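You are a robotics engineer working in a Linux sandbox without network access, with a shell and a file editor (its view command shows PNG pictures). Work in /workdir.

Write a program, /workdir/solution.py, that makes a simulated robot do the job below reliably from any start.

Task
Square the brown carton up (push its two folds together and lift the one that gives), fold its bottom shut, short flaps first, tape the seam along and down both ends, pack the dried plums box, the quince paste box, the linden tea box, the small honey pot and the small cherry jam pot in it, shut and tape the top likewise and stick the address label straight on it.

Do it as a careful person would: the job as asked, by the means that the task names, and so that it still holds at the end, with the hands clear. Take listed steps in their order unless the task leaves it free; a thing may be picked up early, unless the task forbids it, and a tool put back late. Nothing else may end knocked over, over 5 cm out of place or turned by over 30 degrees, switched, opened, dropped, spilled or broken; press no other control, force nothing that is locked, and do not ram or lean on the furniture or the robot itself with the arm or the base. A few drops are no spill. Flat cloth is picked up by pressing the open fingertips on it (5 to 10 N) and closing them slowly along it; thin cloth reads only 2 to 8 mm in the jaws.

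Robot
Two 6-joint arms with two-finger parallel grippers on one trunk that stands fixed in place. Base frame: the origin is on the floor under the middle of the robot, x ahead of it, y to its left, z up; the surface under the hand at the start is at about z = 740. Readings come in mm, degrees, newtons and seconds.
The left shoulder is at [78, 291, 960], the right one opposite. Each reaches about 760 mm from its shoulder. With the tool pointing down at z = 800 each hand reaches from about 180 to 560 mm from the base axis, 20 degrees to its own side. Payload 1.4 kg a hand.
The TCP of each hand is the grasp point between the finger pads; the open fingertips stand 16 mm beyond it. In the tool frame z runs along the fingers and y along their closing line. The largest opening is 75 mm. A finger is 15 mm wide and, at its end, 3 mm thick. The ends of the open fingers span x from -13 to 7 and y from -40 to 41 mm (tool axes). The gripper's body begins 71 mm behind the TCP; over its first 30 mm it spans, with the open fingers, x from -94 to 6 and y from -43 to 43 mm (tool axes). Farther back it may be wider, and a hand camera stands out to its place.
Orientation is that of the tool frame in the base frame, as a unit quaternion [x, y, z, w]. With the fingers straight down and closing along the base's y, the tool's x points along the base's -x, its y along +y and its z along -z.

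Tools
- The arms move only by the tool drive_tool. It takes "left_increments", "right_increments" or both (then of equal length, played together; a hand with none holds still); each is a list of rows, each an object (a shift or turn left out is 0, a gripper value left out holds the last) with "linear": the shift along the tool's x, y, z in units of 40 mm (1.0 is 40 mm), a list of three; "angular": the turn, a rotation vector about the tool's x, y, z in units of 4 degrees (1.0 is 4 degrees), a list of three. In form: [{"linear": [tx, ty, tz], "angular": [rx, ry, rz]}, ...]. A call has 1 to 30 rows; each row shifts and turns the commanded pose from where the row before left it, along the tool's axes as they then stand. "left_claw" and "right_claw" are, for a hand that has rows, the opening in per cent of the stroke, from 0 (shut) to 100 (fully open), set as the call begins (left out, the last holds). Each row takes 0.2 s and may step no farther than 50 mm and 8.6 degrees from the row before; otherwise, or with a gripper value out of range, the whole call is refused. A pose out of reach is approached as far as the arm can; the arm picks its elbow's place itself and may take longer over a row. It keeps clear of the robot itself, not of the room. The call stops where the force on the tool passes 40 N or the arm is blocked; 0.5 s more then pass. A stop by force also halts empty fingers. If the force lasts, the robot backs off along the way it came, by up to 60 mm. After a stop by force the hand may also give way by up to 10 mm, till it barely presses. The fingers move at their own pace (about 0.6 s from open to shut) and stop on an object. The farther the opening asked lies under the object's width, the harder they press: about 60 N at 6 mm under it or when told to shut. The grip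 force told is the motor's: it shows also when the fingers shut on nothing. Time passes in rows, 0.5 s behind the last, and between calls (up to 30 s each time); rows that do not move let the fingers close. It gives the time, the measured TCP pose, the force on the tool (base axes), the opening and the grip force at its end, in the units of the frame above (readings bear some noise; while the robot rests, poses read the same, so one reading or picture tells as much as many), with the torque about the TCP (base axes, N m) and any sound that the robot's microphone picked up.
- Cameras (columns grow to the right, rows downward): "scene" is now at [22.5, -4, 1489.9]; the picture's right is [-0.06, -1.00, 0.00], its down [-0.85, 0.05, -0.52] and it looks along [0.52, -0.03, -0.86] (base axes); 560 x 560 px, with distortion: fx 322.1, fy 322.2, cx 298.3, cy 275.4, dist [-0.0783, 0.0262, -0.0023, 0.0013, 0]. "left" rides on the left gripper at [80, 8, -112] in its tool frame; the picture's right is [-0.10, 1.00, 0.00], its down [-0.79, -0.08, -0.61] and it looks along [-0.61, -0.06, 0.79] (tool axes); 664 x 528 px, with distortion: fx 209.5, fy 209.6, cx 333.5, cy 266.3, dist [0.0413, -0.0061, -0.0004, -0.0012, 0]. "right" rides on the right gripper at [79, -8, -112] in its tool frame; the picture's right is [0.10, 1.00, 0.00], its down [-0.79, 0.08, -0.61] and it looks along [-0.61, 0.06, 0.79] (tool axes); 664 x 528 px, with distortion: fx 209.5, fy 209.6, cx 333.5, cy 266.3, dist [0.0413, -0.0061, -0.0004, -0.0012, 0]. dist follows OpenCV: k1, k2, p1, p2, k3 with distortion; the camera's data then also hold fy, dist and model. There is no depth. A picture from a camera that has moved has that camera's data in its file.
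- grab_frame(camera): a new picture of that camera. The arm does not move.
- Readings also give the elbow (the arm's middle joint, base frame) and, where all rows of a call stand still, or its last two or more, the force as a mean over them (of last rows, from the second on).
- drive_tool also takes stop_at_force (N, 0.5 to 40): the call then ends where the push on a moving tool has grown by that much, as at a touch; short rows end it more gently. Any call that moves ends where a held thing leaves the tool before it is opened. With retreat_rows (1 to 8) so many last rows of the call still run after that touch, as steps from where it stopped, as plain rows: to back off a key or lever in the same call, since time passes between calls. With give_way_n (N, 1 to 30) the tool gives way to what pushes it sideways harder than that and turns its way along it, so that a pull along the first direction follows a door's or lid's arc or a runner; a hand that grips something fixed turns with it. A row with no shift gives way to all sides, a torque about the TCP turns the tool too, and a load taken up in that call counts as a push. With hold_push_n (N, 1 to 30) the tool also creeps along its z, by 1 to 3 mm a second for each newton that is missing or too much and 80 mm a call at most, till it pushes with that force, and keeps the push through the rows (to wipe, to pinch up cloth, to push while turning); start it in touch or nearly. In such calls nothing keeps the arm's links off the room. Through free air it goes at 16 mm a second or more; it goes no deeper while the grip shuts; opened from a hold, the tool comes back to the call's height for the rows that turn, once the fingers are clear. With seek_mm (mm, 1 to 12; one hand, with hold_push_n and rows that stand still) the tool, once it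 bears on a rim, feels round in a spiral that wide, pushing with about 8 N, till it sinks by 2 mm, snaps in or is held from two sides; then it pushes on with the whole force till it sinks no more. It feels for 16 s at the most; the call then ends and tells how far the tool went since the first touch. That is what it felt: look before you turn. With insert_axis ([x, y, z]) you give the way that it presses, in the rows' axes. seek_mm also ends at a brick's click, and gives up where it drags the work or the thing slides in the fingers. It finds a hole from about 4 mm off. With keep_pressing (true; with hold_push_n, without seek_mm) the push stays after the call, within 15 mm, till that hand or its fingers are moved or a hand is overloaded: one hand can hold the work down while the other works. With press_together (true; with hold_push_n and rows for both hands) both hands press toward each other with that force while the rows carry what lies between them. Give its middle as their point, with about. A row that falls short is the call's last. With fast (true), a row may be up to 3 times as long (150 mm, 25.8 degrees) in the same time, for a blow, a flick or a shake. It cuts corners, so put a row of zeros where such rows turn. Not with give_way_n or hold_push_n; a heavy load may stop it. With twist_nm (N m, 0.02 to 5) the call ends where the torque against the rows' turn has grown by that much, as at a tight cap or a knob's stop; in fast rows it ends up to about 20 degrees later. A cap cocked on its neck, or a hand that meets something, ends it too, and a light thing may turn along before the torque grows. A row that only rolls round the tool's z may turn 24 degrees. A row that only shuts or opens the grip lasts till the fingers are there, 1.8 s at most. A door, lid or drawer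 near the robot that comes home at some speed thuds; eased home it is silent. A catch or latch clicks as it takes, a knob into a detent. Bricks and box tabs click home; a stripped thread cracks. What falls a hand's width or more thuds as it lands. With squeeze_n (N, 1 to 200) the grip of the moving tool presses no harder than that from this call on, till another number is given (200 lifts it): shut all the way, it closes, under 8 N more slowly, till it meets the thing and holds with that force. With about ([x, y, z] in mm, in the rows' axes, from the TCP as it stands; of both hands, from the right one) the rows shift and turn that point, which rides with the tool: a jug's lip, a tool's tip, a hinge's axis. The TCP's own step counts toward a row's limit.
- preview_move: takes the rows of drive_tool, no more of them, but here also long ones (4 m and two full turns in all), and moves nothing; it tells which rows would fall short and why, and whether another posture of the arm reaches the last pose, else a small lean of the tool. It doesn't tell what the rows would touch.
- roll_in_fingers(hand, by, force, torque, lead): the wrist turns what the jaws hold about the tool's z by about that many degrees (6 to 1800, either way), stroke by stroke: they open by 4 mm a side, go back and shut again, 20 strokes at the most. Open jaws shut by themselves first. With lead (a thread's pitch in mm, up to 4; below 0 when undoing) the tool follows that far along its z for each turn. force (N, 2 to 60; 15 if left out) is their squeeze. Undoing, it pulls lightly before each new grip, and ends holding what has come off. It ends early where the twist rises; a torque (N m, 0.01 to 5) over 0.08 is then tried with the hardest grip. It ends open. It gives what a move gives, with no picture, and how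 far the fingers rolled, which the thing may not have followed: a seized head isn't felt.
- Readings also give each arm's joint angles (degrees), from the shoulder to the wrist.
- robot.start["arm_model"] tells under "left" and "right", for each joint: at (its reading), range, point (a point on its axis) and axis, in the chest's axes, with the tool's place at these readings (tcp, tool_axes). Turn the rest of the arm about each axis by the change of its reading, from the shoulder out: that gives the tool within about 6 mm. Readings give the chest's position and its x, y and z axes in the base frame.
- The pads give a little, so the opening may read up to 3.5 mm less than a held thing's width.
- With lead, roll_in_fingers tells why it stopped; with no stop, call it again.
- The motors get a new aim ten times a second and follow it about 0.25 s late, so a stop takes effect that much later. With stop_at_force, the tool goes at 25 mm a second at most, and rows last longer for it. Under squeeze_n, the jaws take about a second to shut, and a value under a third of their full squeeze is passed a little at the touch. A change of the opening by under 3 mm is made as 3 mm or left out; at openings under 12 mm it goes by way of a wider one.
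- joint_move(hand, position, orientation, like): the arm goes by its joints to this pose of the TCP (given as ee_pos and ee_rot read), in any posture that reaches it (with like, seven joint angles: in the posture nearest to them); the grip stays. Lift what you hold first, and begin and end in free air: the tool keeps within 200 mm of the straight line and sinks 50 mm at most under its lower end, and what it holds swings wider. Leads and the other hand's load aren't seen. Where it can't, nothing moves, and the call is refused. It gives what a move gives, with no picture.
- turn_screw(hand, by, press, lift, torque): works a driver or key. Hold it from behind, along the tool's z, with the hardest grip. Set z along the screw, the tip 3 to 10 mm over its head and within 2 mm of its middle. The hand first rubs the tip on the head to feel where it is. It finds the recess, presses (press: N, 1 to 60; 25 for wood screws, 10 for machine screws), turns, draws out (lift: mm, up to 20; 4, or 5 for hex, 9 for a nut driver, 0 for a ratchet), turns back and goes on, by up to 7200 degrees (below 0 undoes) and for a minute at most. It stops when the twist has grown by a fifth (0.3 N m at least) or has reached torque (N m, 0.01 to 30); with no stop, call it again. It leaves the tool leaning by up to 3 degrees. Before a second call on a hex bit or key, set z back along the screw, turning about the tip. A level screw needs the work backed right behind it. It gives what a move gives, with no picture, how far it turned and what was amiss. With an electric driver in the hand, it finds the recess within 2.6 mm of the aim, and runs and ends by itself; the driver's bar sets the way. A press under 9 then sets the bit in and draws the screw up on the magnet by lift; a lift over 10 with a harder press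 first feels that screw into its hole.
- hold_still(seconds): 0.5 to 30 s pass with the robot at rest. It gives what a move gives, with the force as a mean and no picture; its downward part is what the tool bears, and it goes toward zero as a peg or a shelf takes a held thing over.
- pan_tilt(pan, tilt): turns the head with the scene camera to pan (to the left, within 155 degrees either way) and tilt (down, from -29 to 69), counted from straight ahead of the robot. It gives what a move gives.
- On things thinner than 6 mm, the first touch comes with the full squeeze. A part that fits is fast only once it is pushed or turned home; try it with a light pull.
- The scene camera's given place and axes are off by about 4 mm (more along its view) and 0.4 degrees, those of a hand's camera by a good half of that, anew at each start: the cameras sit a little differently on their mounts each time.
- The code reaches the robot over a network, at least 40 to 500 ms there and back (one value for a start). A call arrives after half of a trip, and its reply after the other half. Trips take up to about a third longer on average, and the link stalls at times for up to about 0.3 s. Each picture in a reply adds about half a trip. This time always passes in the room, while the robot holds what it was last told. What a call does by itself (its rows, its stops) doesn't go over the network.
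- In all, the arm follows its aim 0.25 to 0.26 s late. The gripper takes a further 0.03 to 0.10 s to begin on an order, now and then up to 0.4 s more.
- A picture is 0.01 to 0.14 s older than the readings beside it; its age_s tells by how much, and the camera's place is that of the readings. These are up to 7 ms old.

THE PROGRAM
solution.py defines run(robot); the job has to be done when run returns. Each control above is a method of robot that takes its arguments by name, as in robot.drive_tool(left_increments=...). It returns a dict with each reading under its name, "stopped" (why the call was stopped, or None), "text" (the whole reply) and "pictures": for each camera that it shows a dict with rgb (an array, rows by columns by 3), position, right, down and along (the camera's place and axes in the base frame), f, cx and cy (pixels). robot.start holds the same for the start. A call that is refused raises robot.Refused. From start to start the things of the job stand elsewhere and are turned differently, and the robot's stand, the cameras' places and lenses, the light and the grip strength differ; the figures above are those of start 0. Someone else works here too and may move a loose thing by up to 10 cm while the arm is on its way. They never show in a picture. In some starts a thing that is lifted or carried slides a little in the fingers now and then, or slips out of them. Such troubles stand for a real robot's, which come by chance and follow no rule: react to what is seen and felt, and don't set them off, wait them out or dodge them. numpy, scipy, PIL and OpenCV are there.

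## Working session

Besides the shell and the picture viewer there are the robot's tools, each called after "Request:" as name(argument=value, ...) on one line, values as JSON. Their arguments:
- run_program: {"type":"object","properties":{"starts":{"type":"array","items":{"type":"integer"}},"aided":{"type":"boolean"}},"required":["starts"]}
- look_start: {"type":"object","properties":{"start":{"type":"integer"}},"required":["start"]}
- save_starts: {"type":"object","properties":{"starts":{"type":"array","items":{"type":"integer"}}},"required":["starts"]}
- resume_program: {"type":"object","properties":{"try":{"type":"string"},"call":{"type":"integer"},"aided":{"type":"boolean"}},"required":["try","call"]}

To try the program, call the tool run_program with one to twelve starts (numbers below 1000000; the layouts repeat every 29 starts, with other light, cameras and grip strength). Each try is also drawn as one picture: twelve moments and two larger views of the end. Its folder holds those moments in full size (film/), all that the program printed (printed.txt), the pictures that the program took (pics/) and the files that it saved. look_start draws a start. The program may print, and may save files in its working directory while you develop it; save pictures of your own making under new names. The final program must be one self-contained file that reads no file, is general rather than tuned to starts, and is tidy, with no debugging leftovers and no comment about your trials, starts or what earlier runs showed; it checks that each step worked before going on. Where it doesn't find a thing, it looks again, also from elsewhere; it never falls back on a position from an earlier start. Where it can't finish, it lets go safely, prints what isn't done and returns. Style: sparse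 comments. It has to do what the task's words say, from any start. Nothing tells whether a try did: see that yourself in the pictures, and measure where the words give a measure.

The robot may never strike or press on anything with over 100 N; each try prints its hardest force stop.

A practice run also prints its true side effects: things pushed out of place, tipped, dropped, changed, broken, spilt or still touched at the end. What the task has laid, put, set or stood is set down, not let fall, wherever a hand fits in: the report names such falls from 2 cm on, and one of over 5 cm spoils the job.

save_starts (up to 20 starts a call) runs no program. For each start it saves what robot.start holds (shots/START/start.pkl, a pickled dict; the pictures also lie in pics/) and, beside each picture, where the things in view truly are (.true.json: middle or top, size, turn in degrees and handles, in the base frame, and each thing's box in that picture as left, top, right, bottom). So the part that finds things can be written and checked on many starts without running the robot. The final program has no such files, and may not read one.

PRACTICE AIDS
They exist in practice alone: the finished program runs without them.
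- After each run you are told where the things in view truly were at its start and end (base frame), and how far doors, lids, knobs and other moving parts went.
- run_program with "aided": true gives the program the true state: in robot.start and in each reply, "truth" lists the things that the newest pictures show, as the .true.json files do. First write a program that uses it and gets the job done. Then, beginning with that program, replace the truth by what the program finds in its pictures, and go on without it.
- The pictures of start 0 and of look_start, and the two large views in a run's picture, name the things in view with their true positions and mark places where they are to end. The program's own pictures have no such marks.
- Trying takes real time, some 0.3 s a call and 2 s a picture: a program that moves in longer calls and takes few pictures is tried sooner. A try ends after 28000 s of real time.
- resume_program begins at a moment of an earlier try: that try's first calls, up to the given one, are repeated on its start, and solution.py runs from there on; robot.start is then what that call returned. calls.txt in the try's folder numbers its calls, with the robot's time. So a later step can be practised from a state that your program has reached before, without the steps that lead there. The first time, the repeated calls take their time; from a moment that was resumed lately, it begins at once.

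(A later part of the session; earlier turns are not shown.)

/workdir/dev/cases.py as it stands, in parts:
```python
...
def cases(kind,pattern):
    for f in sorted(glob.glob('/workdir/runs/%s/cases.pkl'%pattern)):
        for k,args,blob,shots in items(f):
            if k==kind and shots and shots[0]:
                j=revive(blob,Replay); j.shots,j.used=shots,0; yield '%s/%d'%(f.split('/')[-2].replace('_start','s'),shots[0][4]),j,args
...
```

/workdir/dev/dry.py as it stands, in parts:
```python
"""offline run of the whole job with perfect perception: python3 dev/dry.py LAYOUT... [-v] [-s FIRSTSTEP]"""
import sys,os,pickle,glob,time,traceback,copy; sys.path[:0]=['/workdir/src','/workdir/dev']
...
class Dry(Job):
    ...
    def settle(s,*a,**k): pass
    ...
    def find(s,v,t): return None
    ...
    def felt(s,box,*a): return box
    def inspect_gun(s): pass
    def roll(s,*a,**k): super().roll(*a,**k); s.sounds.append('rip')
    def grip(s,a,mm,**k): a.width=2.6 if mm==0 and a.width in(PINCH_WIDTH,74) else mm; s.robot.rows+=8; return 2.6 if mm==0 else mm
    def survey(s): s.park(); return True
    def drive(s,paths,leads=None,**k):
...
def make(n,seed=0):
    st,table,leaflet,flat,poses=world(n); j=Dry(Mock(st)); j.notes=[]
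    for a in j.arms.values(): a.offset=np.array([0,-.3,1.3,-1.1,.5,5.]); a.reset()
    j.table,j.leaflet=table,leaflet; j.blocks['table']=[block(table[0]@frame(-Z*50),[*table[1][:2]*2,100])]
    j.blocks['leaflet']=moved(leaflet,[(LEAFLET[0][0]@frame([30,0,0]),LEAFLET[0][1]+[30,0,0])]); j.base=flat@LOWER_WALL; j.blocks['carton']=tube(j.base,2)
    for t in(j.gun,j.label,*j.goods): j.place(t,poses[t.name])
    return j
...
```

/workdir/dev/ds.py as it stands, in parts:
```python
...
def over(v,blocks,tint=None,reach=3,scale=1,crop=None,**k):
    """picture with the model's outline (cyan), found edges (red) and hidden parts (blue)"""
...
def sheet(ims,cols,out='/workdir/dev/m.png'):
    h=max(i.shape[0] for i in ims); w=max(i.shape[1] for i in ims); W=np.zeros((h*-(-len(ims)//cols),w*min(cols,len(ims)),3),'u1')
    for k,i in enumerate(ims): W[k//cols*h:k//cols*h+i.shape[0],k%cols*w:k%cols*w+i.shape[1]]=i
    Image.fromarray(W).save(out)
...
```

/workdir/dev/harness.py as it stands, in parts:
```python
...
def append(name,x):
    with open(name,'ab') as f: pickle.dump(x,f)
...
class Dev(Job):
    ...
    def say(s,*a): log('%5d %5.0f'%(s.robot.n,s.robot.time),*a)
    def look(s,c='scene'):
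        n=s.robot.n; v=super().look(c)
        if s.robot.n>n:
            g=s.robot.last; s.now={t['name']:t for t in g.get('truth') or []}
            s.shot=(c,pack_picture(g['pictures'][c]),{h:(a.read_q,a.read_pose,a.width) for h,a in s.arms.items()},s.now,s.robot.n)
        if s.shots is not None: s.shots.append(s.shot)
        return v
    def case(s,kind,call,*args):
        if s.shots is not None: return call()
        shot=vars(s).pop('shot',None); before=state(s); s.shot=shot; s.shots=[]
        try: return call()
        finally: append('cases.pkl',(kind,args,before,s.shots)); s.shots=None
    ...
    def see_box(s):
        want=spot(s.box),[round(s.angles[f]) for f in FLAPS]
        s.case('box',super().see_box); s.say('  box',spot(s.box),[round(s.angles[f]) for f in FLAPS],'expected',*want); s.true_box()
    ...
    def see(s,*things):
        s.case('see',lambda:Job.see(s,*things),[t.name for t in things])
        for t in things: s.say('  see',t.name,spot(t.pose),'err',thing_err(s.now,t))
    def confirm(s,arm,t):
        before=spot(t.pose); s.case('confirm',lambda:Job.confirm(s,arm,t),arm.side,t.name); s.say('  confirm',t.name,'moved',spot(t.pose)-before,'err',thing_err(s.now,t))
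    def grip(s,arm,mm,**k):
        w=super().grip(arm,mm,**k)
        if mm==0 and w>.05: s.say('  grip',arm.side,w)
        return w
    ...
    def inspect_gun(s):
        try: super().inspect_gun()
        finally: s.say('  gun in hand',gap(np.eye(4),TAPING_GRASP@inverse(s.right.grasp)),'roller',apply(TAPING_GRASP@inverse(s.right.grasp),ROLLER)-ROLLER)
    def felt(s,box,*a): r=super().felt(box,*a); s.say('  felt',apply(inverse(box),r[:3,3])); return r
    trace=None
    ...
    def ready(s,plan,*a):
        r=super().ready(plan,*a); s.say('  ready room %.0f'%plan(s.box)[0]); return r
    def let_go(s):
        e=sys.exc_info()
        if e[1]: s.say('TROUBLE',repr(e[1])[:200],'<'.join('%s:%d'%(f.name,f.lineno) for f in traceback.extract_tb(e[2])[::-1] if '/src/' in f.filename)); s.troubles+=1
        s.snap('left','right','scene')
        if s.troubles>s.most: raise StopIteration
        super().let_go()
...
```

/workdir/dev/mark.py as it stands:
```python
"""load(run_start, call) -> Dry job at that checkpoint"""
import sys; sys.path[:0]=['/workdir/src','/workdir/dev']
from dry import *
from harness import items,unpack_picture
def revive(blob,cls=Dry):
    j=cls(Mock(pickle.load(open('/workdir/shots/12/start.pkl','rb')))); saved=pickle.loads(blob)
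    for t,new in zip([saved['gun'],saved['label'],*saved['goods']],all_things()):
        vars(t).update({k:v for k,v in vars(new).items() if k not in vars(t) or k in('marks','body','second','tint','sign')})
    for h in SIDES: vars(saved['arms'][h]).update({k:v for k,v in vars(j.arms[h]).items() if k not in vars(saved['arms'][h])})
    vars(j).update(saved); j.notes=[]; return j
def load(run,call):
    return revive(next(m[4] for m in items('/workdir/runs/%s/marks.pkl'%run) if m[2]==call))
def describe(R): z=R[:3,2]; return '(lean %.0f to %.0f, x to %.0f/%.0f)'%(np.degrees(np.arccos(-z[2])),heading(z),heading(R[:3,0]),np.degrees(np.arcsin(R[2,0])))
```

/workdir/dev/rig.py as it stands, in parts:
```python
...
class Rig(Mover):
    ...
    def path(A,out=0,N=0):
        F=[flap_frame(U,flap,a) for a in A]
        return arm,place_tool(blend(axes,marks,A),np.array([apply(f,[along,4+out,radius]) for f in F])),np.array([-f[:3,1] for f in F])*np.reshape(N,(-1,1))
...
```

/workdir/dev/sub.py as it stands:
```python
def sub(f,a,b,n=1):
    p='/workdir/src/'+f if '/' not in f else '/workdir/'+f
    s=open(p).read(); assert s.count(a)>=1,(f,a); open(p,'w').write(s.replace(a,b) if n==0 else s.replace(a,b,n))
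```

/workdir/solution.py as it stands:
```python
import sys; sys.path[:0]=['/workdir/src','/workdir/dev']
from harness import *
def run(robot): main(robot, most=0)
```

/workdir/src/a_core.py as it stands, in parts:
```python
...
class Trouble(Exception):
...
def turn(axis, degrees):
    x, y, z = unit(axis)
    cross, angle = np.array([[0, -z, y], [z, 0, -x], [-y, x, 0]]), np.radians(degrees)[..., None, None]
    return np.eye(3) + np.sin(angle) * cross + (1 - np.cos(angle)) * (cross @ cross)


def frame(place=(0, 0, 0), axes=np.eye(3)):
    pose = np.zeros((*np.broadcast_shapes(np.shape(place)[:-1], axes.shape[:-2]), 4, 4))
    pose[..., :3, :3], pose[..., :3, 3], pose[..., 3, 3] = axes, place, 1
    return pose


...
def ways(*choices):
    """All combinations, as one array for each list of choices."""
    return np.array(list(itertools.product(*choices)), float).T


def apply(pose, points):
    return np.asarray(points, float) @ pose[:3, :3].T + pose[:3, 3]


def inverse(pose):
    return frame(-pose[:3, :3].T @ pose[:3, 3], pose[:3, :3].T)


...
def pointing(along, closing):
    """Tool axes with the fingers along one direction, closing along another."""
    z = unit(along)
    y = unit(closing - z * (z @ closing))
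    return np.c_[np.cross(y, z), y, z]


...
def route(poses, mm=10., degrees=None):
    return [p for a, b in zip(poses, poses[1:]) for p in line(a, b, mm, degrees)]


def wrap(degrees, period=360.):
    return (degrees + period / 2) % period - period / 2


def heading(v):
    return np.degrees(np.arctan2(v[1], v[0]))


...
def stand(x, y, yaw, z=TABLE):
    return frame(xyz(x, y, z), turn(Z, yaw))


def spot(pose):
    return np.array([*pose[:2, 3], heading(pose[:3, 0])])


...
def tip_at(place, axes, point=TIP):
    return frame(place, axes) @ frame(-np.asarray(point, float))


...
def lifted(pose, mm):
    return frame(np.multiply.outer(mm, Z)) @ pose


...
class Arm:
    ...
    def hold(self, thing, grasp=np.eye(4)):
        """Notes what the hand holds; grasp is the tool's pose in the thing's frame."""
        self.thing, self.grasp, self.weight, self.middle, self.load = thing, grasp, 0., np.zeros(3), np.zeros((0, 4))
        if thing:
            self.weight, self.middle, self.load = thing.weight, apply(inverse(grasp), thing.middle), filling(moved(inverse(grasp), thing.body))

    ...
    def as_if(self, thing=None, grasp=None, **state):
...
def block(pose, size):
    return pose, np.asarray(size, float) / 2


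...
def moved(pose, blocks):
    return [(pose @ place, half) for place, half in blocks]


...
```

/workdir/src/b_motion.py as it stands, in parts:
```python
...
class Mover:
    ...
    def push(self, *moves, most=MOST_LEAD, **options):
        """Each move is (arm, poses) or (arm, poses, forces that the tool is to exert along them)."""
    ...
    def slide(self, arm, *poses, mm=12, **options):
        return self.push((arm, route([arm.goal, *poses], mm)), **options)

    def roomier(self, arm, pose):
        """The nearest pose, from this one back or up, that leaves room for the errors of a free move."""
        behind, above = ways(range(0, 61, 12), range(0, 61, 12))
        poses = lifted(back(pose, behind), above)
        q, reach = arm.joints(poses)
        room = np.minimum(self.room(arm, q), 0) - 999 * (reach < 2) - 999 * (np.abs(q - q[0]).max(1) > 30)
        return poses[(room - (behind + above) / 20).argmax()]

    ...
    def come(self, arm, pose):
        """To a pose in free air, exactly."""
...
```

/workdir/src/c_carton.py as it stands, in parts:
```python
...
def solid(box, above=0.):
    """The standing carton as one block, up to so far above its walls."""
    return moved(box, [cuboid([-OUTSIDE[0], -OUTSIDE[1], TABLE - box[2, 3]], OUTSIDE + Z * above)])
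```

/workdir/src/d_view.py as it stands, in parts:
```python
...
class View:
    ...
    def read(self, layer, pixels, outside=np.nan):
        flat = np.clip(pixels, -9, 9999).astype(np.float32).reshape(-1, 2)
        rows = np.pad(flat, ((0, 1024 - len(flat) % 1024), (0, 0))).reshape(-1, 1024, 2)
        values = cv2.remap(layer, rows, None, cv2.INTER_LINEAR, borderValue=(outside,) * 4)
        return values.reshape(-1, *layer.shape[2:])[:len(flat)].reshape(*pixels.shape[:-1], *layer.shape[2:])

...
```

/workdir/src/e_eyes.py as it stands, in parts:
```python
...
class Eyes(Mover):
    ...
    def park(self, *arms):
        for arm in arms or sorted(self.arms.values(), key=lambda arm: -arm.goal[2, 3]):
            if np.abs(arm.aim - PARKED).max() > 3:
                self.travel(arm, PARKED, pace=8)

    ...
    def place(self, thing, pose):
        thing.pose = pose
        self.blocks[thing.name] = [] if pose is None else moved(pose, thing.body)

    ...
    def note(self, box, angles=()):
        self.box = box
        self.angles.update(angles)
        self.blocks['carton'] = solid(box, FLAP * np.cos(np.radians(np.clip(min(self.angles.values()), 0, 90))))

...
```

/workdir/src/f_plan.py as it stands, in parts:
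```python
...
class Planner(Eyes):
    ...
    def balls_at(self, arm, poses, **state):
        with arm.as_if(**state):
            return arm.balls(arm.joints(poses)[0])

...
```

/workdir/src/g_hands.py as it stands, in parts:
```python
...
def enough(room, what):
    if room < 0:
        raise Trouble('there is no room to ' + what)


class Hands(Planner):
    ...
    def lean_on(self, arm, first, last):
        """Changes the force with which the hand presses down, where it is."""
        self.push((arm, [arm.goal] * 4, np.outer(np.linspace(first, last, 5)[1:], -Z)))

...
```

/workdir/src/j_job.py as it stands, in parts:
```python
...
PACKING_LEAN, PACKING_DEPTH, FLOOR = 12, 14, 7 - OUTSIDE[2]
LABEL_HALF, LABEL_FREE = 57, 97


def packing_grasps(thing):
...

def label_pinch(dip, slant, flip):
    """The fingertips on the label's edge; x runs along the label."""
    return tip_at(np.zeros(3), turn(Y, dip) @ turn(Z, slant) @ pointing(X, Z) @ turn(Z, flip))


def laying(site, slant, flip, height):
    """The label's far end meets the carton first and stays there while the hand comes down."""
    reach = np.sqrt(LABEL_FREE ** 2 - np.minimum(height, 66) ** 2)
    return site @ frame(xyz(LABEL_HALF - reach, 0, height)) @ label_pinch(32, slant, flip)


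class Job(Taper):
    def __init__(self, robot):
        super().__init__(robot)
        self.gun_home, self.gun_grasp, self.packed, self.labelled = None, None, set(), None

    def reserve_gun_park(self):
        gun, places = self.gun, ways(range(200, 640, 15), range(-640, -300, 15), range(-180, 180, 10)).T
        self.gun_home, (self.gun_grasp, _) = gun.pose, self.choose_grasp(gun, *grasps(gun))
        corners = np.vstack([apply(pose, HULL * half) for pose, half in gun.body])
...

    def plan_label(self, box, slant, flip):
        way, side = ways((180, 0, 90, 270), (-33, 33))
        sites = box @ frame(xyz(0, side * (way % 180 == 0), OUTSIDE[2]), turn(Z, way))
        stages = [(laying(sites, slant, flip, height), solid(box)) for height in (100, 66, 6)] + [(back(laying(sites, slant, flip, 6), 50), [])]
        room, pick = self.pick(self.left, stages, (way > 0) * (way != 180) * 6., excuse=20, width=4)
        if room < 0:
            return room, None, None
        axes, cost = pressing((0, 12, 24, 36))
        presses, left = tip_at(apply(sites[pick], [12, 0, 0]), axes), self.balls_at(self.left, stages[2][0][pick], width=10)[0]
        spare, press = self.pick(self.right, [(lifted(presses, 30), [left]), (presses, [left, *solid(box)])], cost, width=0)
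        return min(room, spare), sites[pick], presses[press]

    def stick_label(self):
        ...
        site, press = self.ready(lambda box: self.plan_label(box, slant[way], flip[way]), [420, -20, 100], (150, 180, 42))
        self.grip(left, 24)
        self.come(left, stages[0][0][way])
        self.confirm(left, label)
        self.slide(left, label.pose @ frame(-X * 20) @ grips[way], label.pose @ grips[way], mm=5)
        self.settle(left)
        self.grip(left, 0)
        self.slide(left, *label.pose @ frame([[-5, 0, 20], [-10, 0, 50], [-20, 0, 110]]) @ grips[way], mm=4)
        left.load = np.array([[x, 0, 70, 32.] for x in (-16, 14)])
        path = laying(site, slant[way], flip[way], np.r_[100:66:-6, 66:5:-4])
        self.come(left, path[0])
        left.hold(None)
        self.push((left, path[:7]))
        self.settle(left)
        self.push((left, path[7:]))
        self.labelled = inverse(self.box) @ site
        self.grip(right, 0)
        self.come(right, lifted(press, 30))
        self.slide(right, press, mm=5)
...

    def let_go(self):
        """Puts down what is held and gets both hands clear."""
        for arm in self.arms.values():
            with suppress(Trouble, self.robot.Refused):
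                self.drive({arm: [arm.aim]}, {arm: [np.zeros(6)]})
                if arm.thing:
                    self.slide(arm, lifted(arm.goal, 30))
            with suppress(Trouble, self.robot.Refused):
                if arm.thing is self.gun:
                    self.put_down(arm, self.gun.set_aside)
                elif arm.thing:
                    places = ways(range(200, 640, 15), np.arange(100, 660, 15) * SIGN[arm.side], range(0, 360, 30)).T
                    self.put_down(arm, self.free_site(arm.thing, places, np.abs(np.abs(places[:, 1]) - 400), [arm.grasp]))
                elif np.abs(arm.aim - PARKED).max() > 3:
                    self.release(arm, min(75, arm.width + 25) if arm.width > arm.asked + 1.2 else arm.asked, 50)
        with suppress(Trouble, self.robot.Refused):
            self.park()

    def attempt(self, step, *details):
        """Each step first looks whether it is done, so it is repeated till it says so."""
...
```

View /workdir/dev/m.png

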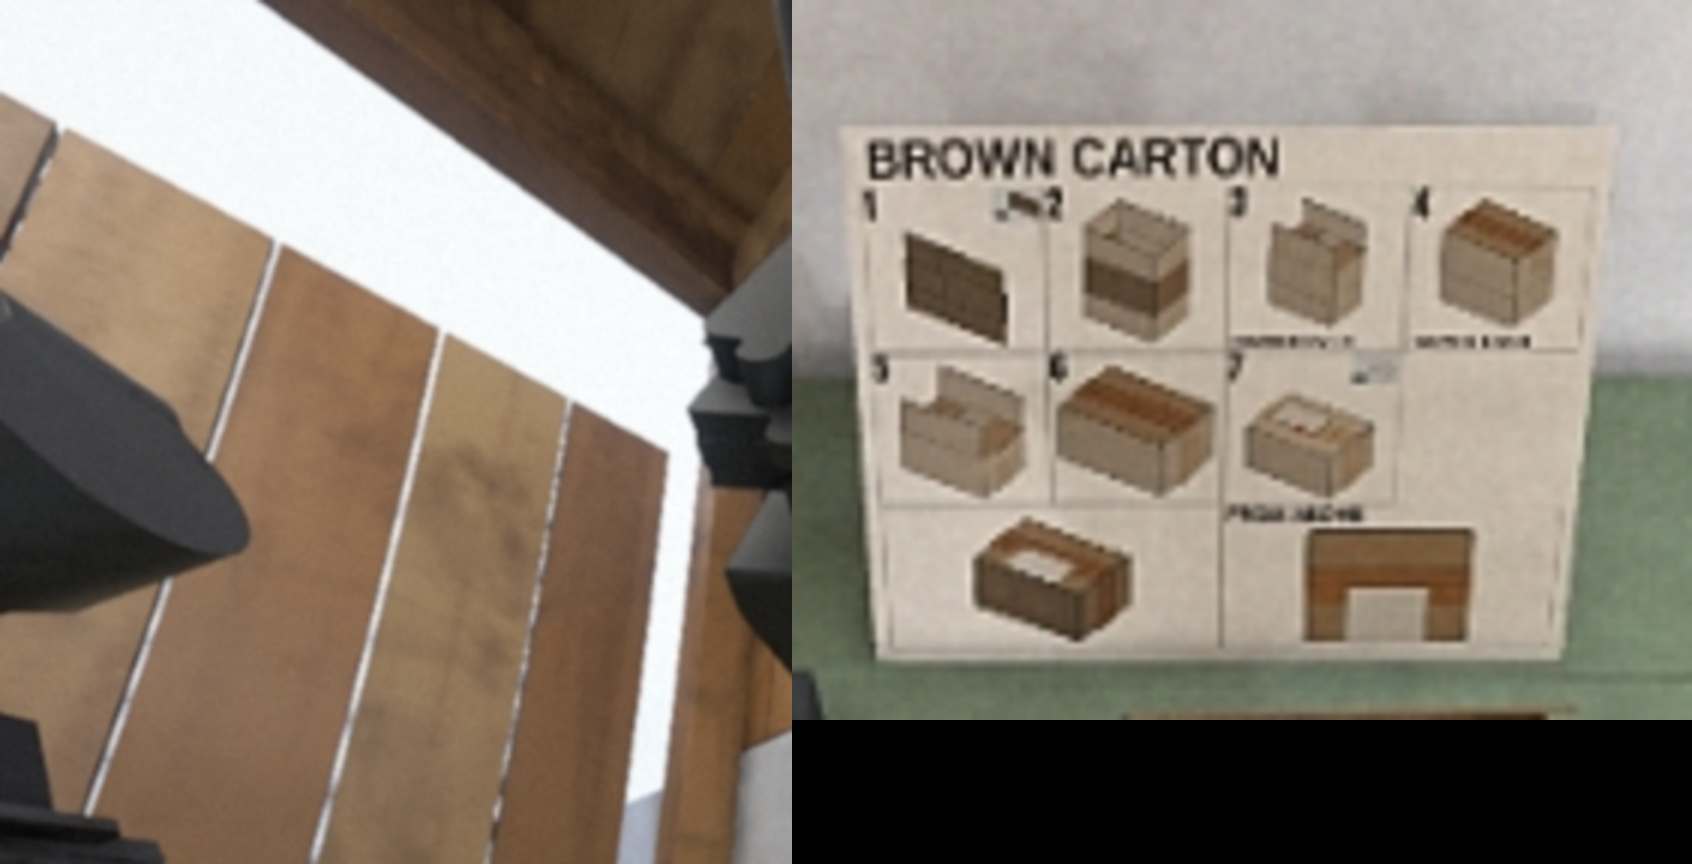

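```bash
cd /workdir && export OMP_NUM_THREADS=1 OPENBLAS_NUM_THREADS=1; python3 - <<'E'
import sys; sys.path[:0]=['dev']
from sub import sub
s=open('src/j_job.py').read()
a=s.index("    def plan_label(self"); b=s.index("    def let_go(self)")
s=s[:a]+'''    def plan_label(self, box, pinch):
        """Along the seam on one flap. The right hand leans so far that it glides on the label."""
        way, side = ways((180, 0), (-33, 33))
        sites = box @ frame(xyz(0, side, OUTSIDE[2]), turn(Z, way))
        stages = [(laying(sites, height, out) @ pinch, solid(box)) for height, out in ((100, 0), (66, 0), (6, 0), (10, 30), (46, 60))]
        room, pick = self.pick(self.left, stages, (side > 0) * 5., excuse=20, width=10)
        if room < 0:
            return room, None, None
        yaw, lean, sway = ways(range(0, 360, 15), (0, 12, 24), (-38, 38))
        axes, site = turn(Z, yaw) @ turn(Y, -lean) @ turn(X, sway) @ DOWN, sites[pick]
        left = list(self.balls_at(self.left, np.array([poses[pick] for poses, _ in stages[2:]]), width=10))
        stages = [(tip_at(apply(site, WIPE[0] + Z * 30), axes), left[:1]), (tip_at(apply(site, WIPE[0]), axes), left + solid(box))]
        spare, way = self.pick(self.right, stages + [(tip_at(point, axes), solid(box)) for point in apply(site, WIPE[2:6])])
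        return min(room, spare), site, axes[way]

    def take_label(self):
        """By the edge that overhangs the feeder. Gives the plan for laying it."""
        label, left = self.label, self.left
        self.see(label)
        dip, slant, flip = ways((25, 33, 41), (0, -15, 15, -30, 30), (0, 180))
        pinches = tip_at(np.zeros(3), turn(Z, slant) @ pointing(X, Z) @ turn(Z, flip))
        grips = frame(xyz(13 - LABEL_HALF - 7 * np.abs(np.sin(np.radians(slant))), 0, 75), turn(Y, dip)) @ pinches
        lifting = frame([[-5, 0, 20], [-10, 0, 50], [-20, 0, 110]])
        stages = [(label.pose @ shift @ grips, moved(label.pose, label.body[:1])) for shift in (frame(-X * 35), np.eye(4), *lifting[1:])]
        room, way = self.pick(left, stages, (dip - 25) * .3 + np.abs(slant) * .15, [label.name], excuse=20, width=24)
        enough(room, 'take the label')
        self.reserved = moved(self.gun_home, [(pose, half + 25) for pose, half in self.gun.body])
        plan = self.ready(lambda box: self.plan_label(box, pinches[way]), [450, -60, 120], (150, 180, 48))
        self.see(label)
        pose = label.pose
        self.grip(left, 24)
        self.come(left, pose @ frame(-X * 35) @ grips[way])
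        self.confirm(left, label)
        self.slide(left, pose @ frame(-X * 20) @ grips[way], pose @ grips[way], mm=5)
        self.settle(left)
        self.grip(left, 0)
        self.slide(left, *pose @ lifting @ grips[way], mm=4)
        return pinches[way], *plan

    def inspect_label(self, pinch):
        """The tool's pose on the label, which may have slid in the fingers."""
        def model(values):
            near = held @ stand(*values[:3], 0) @ frame(axes=turn(X, values[3]) @ turn(Y, values[4] * .5))
            far = near @ frame(X * 50, turn(Y, values[4] * .8))
            return [block(part @ frame(X * 25), [50, 76, .4]) for part in (near, far)]

        held, view = self.left.pose @ inverse(pinch), self.look()
        fits = [fit([view], model, [0, 0, yaw, 0, 10], [6, 6, 8, 1.5, 4], 'white', (8, 6, 4, 3, 2), step=4) for yaw in (0, 12, -12)]
        values, share = max(fits, key=lambda found: found[1])
        if share < .4 and self.find(view, self.label) is not None:
            raise Trouble('the fingers have missed the label')
        return inverse(stand(*values[:3], 0)) @ pinch if share > .6 and (np.abs(values[:3]) > [8, 6, 3.5]).any() else pinch

    def stick_label(self):
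        left, right = self.left, self.right
        self.see_box()
        if self.labelled is not None:
            return self.check_label()
        pinch, site, axes = self.take_label()
        with left.as_if(load=np.array([[x, 0, 70, 32.] for x in (-16, 14)])):
            hover = self.roomier(left, laying(site, 100) @ pinch)
        left.load = np.array([[x, 0, 70, 32.] for x in (-16, 14)])
        self.come(left, hover)
        left.hold(None)
        pinch = self.inspect_label(pinch)
        self.slide(left, *laying(site, np.arange(100, 65, -6)) @ pinch)
        self.settle(left)
        self.labelled = inverse(self.box) @ site
        self.push((left, laying(site, np.arange(62, 5, -4)) @ pinch))
        wipe = tip_at(apply(site, WIPE), axes)
        self.grip(right, 0)
        self.come(right, lifted(wipe[0], 30))
        self.slide(right, wipe[0], mm=4)
        self.lean_on(right, 0, 8)
        self.grip(left, 10)
        self.slide(left, laying(site, 10, 30) @ pinch, mm=3)
        self.slide(left, laying(site, 46, 60) @ pinch)
        self.park(left)
        self.push((right, route(wipe, 6), -Z * 5))
        self.lean_on(right, 5, 0)
        self.slide(right, lifted(wipe[-1], 30))

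    def check_label(self):
        site = self.box @ self.labelled
        values, share = fit([self.look()], lambda v: [block(site @ stand(*v, 0), [114, 76, .4])], np.zeros(3), [12, 12, 8], 'white', (10, 6, 4, 3, 2), step=4)
        if share < .5 or abs(values[2]) > 5:
            raise Trouble('the label does not lie straight on the carton')
        return True

'''+s[b:]
a=s.index("def label_pinch("); b=s.index("class Job(")
s=s[:a]+'''def laying(site, height, out=0):
    """The label's frame at the fingertips. Its far end meets the carton first and stays there while the hand comes down."""
    reach = np.sqrt(LABEL_FREE ** 2 - np.minimum(height, 66) ** 2) if not out else LABEL_FREE + out
    return site @ frame(xyz(LABEL_HALF - reach, 0, height), turn(Y, 32))


'''+s[b:]
s=s.replace("LABEL_HALF, LABEL_FREE = 57, 97\n","LABEL_HALF, LABEL_FREE = 57, 97\nWIPE = xyz([12, -52, -52, 52, 52, -52, -52, 52], [0, 0, 26, 26, -26, -26, 0, 0], 0)\n")
s=s.replace("""        with left.as_if(load=np.array([[x, 0, 70, 32.] for x in (-16, 14)])):
            hover = self.roomier(left, laying(site, 100) @ pinch)
        left.load = np.array([[x, 0, 70, 32.] for x in (-16, 14)])
        self.come(left, hover)
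""","""        left.load = np.array([[x, 0, 70, 32.] for x in (-16, 14)])
        self.come(left, laying(site, 100) @ pinch)
""")
open('src/j_job.py','w').write(s)
sub('dev/dry.py',"    def inspect_gun(s): pass\n","    def inspect_gun(s): pass\n    def inspect_label(s,p): return p\n    def check_label(s): s.say('label',s.labelled[:2,3],heading(s.labelled[:3,0])); return True\n")
sub('dev/harness.py',"    def felt(s,box,*a)","""    def inspect_label(s,p):
        import j_job; F=j_job.fit; out=[]
        def spy(*a,**k): out.append(F(*a,**k)); return out[-1]
        j_job.fit=spy
        try: return s.case('label',lambda:Job.inspect_label(s,p),p)
        finally: j_job.fit=F; t=s.now.get('address label'); s.say('  label in hand',[(v.round(1),round(h,2)) for v,h in out],'truth',t and (t['centre'],t['yaw']),'held',spot(s.left.pose@inverse(p)))
    def check_label(s):
        t=s.now.get('address label'); s.say('  label truth in box',t and (apply(inverse(s.box),t['centre']),wrap(t['yaw']+90-spot(s.box)[2],180),t.get('tilt')),'planned',s.labelled[:2,3]); return s.case('stuck',super().check_label)
    def felt(s,box,*a)""")
E
cat > dev/lab.py <<'E'
import sys; sys.path[:0]=['/workdir/src','/workdir/dev']
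from dry import *
def one(n):
    j=make(n); j.park(); j.gun_home=j.gun.pose
    for t in j.goods: j.place(t,None)
    j.place(j.gun,stand(350,-520,20)); j.sealed=True; j.note(stand(485,-140,131,ON_BOTTOM),dict.fromkeys(FLAPS,90)); t=time.time()
    try: j.attempt(j.stick_label)
    except StopIteration: pass
    print(n,'%.0fs'%(time.time()-t),spot(j.label.pose),'; '.join(dict.fromkeys(j.notes))[:200],flush=True)
from multiprocessing import Pool
with Pool(2) as p: p.map(one,[int(a) for a in sys.argv[1:]] or range(23),1)
E
python3 dev/lab.py
```

```text
1 2s [606. 343.   1.] drag [435.  15. 132.]; r=15; label [ -0. -33.] 180.0
0 2s [547. 242.   0.] drag [450. -60. 120.]; r=17; label [-0. 33.] 180.0
2 5s [550. 280.  17.] drag [465. -15. 126.]; r=18; label [ 0. 33.] 180.0
3 6s [458. 299.  25.] drag [420. -60. 120.]; r=17; ! take_label left address label 1; label [ 0. 33.] 180.0
5 1s [583. 290.  -4.] r=17; label [ -0. -33.] 180.0
6 2s [523. 300. -12.] drag [450. -60. 120.]; r=18; label [  0. -33.] 180.0
4 5s [425. 303.   3.] drag [450. -45. 138.]; r=10; ! take_label left address label -0; label [ 0. 33.] 180.0
7 2s [507. 275.  -3.] drag [450. -15. 120.]; r=15; ! take_label left address label 0; label [-0. 33.] 180.0
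8 2s [615. 341.   8.] drag [480. -60. 114.]; r=18; label [  0. -33.] 180.0
9 5s [538. 247.  14.] drag [450. -45. 120.]; r=15; label [ 0. 33.] 180.0
10 6s [432. 253.  31.] r=17; label [ -0. -33.] 180.0
11 2s [527. 233.   7.] drag [420. -15. 126.]; r=11; label [ -0. -33.] 180.0
12 2s [555. 243.   1.] drag [450. -60. 120.]; r=17; label [-0. 33.] 180.0
13 1s [424. 353. -26.] drag [435.  30. 102.]; r=18; label [  0. -33.] 180.0
14 2s [618. 300.   5.] drag [435. -15. 114.]; r=18; label [  0. -33.] 180.0
16 1s [684. 297. -19.] drag [480. -60. 120.]; r=17; label [  0. -33.] 180.0
15 3s [614. 326.  12.] drag [435.   0. 108.]; r=18; label [  0. -33.] 180.0
18 2s [487. 285.  38.] drag [435. -15. 126.]; r=18; label [ 0. 33.] 180.0
17 2s [534. 254.  -9.] drag [435. -15. 126.]; r=18; label [ 0. 33.] 180.0
19 2s [570. 237.  31.] drag [450. -60. 120.]; r=17; label [-0. 33.] 180.0
20 2s [550. 289.   0.] drag [450. -30. 120.]; r=12; label [-0. 33.] 180.0
22 2s [497. 322.  11.] drag [450.  15. 132.]; r=13; label [  0. -33.] 180.0
21 4s [499. 325.   1.] drag [435.  15. 108.]; r=15; ! take_label left address label 1; label [  0. -33.] 180.0
```

```bash
cd /workdir && export OMP_NUM_THREADS=1 OPENBLAS_NUM_THREADS=1; python3 - <<'E'
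import sys; sys.path[:0]=['dev']
from sub import sub
sub('j_job.py',"""        way, side = ways((180, 0), (-33, 33))
        sites = box @ frame(xyz(0, side, OUTSIDE[2]), turn(Z, way))
        stages = [(laying(sites, height, out) @ pinch, solid(box)) for height, out in ((100, 0), (66, 0), (6, 0), (10, 30), (46, 60))]
        room, pick = self.pick(self.left, stages, (side > 0) * 5., excuse=20, width=10)
""","""        site = box @ frame([0, -33, OUTSIDE[2]], turn(Z, 180))
        poses = np.array([laying(site, height, out) @ pinch for height, out in ((100, 0), (66, 0), (6, 0), (10, 30), (46, 60))])
        room, _ = self.pick(self.left, [(pose, solid(box)) for pose in poses], excuse=20, width=10)
""")
sub('j_job.py',"""        axes, site = turn(Z, yaw) @ turn(Y, -lean) @ turn(X, sway) @ DOWN, sites[pick]
        left = list(self.balls_at(self.left, np.array([poses[pick] for poses, _ in stages[2:]]), width=10))
""","""        axes, left = turn(Z, yaw) @ turn(Y, -lean) @ turn(X, sway) @ DOWN, list(self.balls_at(self.left, poses[2:], width=10))
""")
E
python3 dev/lab.py
```

```text
1 2s [606. 343.   1.] drag [450.  30. 138.]; r=18; label [  0. -33.] 180.0
0 2s [547. 242.   0.] drag [435. -60. 132.]; r=17; label [ -0. -33.] 180.0
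2 5s [550. 280.  17.] drag [480. -15. 132.]; r=16; label [ -0. -33.] 180.0
4 1s [425. 303.   3.] drag [480. -30. 108.]; TROUBLE there is no room to work on the carton [('stick_label', 170), ('take_label', 139), ('ready', 52), ('ready', 209), ('enough', 37)]
3 5s [458. 299.  25.] drag [420. -45. 126.]; r=17; ! take_label left address label 1; label [ -0. -33.] 180.0
5 1s [583. 290.  -4.] r=17; label [ -0. -33.] 180.0
6 2s [523. 300. -12.] drag [450. -60. 120.]; r=18; label [  0. -33.] 180.0
8 2s [615. 341.   8.] drag [480. -60. 114.]; r=18; label [  0. -33.] 180.0
7 5s [507. 275.  -3.] drag [450. -30. 156.]; r=6; ! take_label left address label 0; label [  0. -33.] 180.0
9 5s [538. 247.  14.] drag [465. -45. 126.]; r=12; label [  0. -33.] 180.0
11 2s [527. 233.   7.] drag [450.   0. 138.]; r=18; label [  0. -33.] 180.0
10 6s [432. 253.  31.] r=17; label [ -0. -33.] 180.0
12 2s [555. 243.   1.] drag [435. -60. 126.]; r=17; label [  0. -33.] 180.0
13 2s [424. 353. -26.] drag [435.  30. 102.]; r=18; label [  0. -33.] 180.0
14 2s [618. 300.   5.] drag [435. -15. 114.]; r=18; label [  0. -33.] 180.0
15 3s [614. 326.  12.] drag [435.   0. 108.]; r=18; label [  0. -33.] 180.0
16 1s [684. 297. -19.] drag [480. -60. 120.]; r=17; label [  0. -33.] 180.0
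17 2s [534. 254.  -9.] drag [435.   0. 132.]; r=18; label [ -0. -33.] 180.0
18 2s [487. 285.  38.] drag [420. -15. 132.]; r=18; label [ -0. -33.] 180.0
19 2s [570. 237.  31.] drag [450. -45. 126.]; r=13; label [  0. -33.] 180.0
20 3s [550. 289.   0.] drag [465. -30. 132.]; r=18; label [  0. -33.] 180.0
22 2s [497. 322.  11.] drag [450.  15. 132.]; r=13; label [  0. -33.] 180.0
21 4s [499. 325.   1.] drag [435.  15. 108.]; r=15; ! take_label left address label 1; label [  0. -33.] 180.0
```

```bash
cd /workdir && export OMP_NUM_THREADS=1 OPENBLAS_NUM_THREADS=1; python3 - <<'E'
import sys; sys.path[:0]=['dev']
from sub import sub
sub('j_job.py',"""        site = box @ frame([0, -33, OUTSIDE[2]], turn(Z, 180))
        poses = np.array([laying(site, height, out) @ pinch for height, out in ((100, 0), (66, 0), (6, 0), (10, 30), (46, 60))])
        room, _ = self.pick(self.left, [(pose, solid(box)) for pose in poses], excuse=20, width=10)
        if room < 0:
            return room, None, None
""","""        sites = box @ frame(xyz(0, [-33, 33], OUTSIDE[2]), turn(Z, 180))
        poses = np.array([laying(sites, height, out) @ pinch for height, out in ((100, 0), (66, 0), (6, 0), (10, 30), (46, 60))])
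        room, side = self.pick(self.left, [(pose, solid(box)) for pose in poses], np.array([0, 14]), excuse=20, width=10)
        if room < 0:
            return room, None, None
        room, site, poses = min(room, (ROOMY, 5)[side]), sites[side], poses[:, side]
""")
sub('j_job.py',"Along the seam on one flap.","Along the seam, on the far flap if there is room.")
E
python3 dev/lab.py 4 7 12
```

```text
7 5s [507. 275.  -3.] drag [450. -15. 150.]; r=6; ! take_label left address label 0; label [  0. -33.] 180.0
12 2s [555. 243.   1.] drag [465. -60. 126.]; r=14; label [  0. -33.] 180.0
4 7s [425. 303.   3.] drag [450. -30. 120.]; r=5; ! take_label left address label -0; label [-0. 33.] 180.0
```

Request:
resume_program(try="091_start12", call=977, aided=true)

```text
start 12: the program ran to its end; ended at 2095 s after 97 calls; force stops 0; side effects: none; picture: runs/092_start12/film.png
truly, at the start (base frame, mm): brown carton middle [440.0, 25.0, 742.0], turned -90.0 degrees; dried plums box middle [327.0, 244.0, 758.0], turned 77.0 degrees; brown carton inside top [395.0, 25.0, 818.0], turned -90.0 degrees; quince paste box middle [357.0, 420.0, 754.0], turned -6.0 degrees; linden tea box middle [530.0, 435.0, 760.0], turned -176.0 degrees; small honey pot middle [483.0, -488.0, 761.0], turned 83.0 degrees; small cherry jam pot middle [563.0, -473.0, 761.0], turned 130.0 degrees; address label middle [550.0, 240.0, 815.0], turned -90.0 degrees; red tape gun middle [456.0, -341.0, 769.0], turned 2.0 degrees; brown carton left bottom flap middle [355.0, 60.0, 748.0], turned to 0.0 degrees (shut 90.0, open 0.0); brown carton front bottom flap middle [351.0, 25.0, 742.0], turned to 0.0 degrees (shut 90.0, open 0.0); brown carton left wall middle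 [440.0, 60.0, 748.0], turned to 2.0 degrees (shut 90.0, open 0.0); brown carton right bottom flap middle [355.0, -160.0, 744.0], turned to -0.0 degrees (shut 90.0, open 0.0); brown carton left top flap middle [525.0, 60.0, 748.0], turned to 0.0 degrees (shut 90.0, open 0.0); brown carton back bottom flap middle [351.0, -125.0, 751.0], turned to 0.0 degrees (shut 90.0, open 0.0); label feeder middle [576.0, 240.0, 777.0], turned -90.0 degrees
truly, at the end (base frame, mm): address label middle [477.0, -28.0, 846.0], turned -150.0 degrees
truly, parts that move: brown carton left bottom flap turns from 90 (shut) to 0 (open) degrees: 0 at the start, 0 to 0 on the way, 0 at the end; brown carton front bottom flap turns from 90 (shut) to 0 (open) degrees: 0 at the start, 0 to 0 on the way, 0 at the end; brown carton left wall turns from 90 (shut) to 0 (open) degrees: 2 at the start, 2 to 89.6 on the way, 89.6 at the end; brown carton right bottom flap turns from 90 (shut) to 0 (open) degrees: -0 at the start, -0 to -0 on the way, -0 at the end; brown carton left top flap turns from 90 (shut) to 0 (open) degrees: 0 at the start, 0 to 90 on the way, 89.9 at the end; brown carton back bottom flap turns from 90 (shut) to 0 (open) degrees: 0 at the start, 0 to 90 on the way, 90 at the end; brown carton front top flap turns from 90 (shut) to 0 (open) degrees: 39.8 at the start, 39.6 to 90.3 on the way, 90.3 at the end; brown carton back top flap turns from 90 (shut) to 0 (open) degrees: 37 at the start, 36.9 to 90.3 on the way, 90.1 at the end
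ALL DONE; troubles 0; sim 2094 s, real 244 s
```

```bash
cd /workdir && cat runs/092_start12/log.txt | cut -c1-260; ls runs/092_start12/film | tr '\n' ' '
```

```text
resumed /workdir/runs/091_start12/marks.pkl 977
  978  1894 MARK 24 stick the label on
  979  1894   box [ 483.5 -143.9  130.7] [90, 90, 90, 90] expected [ 484.  -143.8  130.7] [90, 90, 90, 90]
  979  1894    truth  
  979  1894   see address label [549.3 239.7   0.4] err [-0.7 -0.3  0.4]
  995  1927   drag [ 483.5 -143.9  130.7] [450. -75. 126.]
 1000  1938   box [456.  -85.3 126.5] [90, 90, 90, 90] expected [450. -75. 126.] [90, 90, 90, 90]
 1000  1938    truth  
 1000  1938   ready room 18
 1000  1938   see address label [549.3 239.7   0.4] err [-0.7 -0.3  0.4]
 1007  1953   confirm address label moved [ 4.6  0.7 -0.1] err [3.9 0.4 0.3]
 1013  1962   grip left 0.3
 1020  1977   label in hand [(array([-0.6,  0.2,  0. , -0.3, 12.3]), np.float64(0.74)), (array([-0.5, -2.4,  1.9,  0.1, 12.3]), np.float64(0.74)), (array([-0.3,  2.2, -1.8, -0.7, 12.4]), np.float64(0.75))] truth ([495.0, -76.0, 912.0], -144.0) held [473.8 -53.
 1038  2034       r stick_label:189<attempt:223 [ 498. -105.  858.] err [-13.  11.   2.   3.   3.   2.] lag 35
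 1041  2039 MARK 24 stick the label on
 1044  2045   box [448.7 -39.2 120.2] [90, 90, 90, 90] expected [456.  -85.3 126.5] [90, 90, 90, 90]
 1044  2045    truth  
 1044  2045   label truth in box (array([ -4.6, -30.1,  53.8]), np.float64(-0.23798944626028629), 0) planned [  0. -33.]
 1045  2047 MARK 25 put the tape gun back
 1046  2047   see tape gun [ 371.  -529.    25.2] err [ 3.4 -0.9  0.2]
 1055  2061   confirm tape gun moved [-2.   0.5 -0.6] err [ 1.3 -0.4 -0.4]
 1060  2070   grip right 21.8
 1062  2073   put tape gun [ 394.3 -360.3    2.4]
 1070  2088 MARK 25 put the tape gun back
 1074  2094   see tape gun [ 397.  -361.5    2.2] err None
 1074  2094 END ALL DONE
00_1636s.png 01_1723s.png 02_1814s.png 03_1814s.png 04_1895s.png 05_1939s.png 06_1978s.png 07_2045s.png 08_2047s.png 09_2047s.png 10_2094s.png 11_2095s.png 
```

View /workdir/runs/092_start12/film.png

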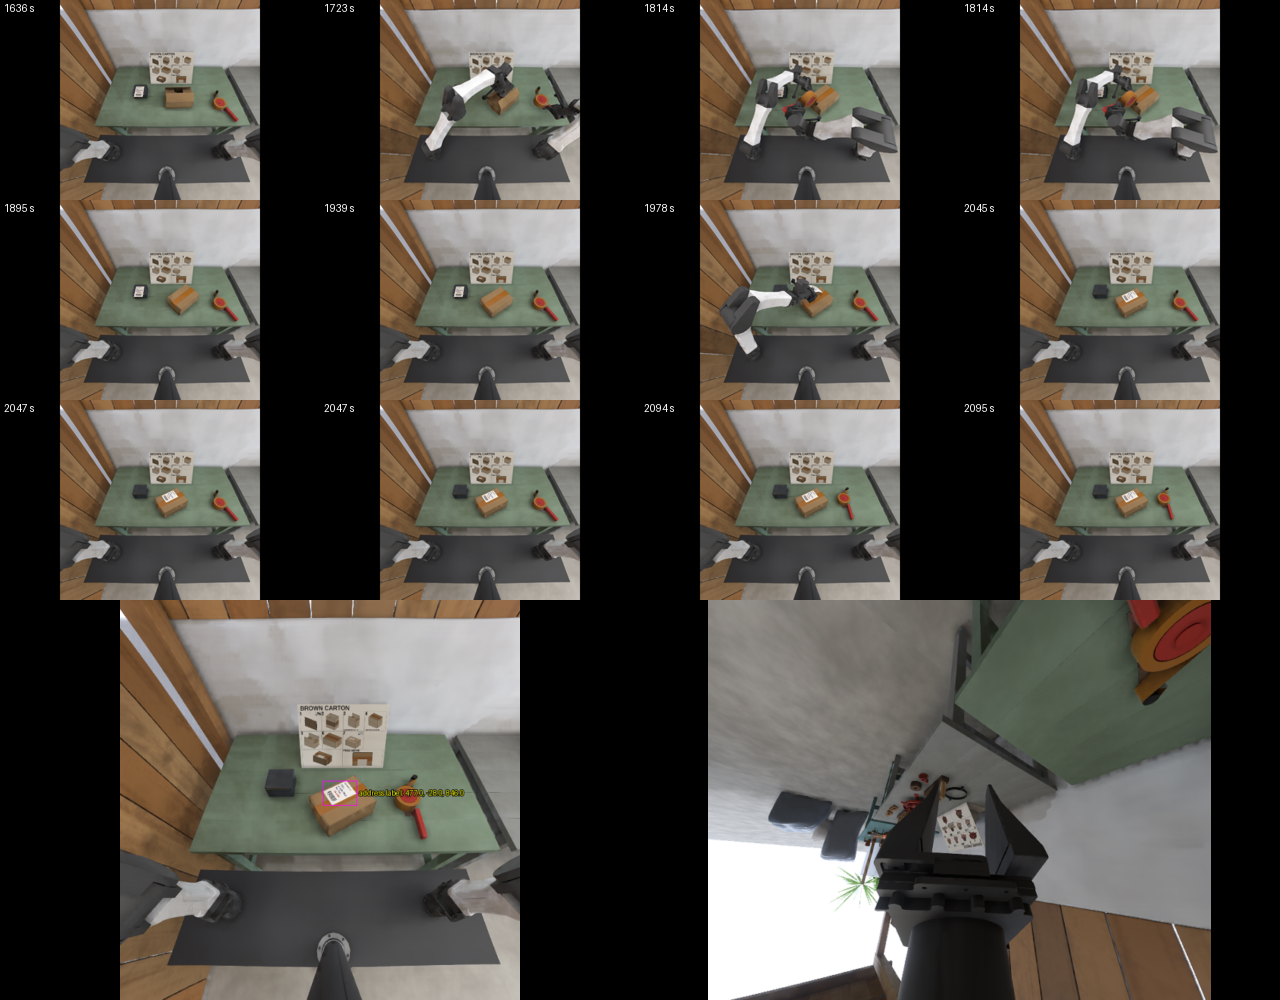

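```bash
cd /workdir && export OMP_NUM_THREADS=1 OPENBLAS_NUM_THREADS=1; python3 - <<'E'
import sys; sys.path[:0]=['dev','src']
from cases import *
ims=[]
for name,j,args in cases('label','092*'):
    v=j.look(); held=j.left.pose@inverse(args[0]); near=held@frame(axes=turn(Y,6)); far=near@frame(X*50,turn(Y,10))
    B=[block(p@frame(X*25),[50,76,.4]) for p in(near,far)]
    ims+=[over(v,B,'white',4,crop=450,step=4),over(v,B+[block(j.box,[200,200,100])],crop=450)]
for name,j,args in cases('box','092*'): pass
v=j.look(); ims.append(over(v,[block(j.box@j.labelled,[114,76,.4])],'white',4,crop=450,step=4))
sheet(ims,3)
E
```

```text
(no output)
```

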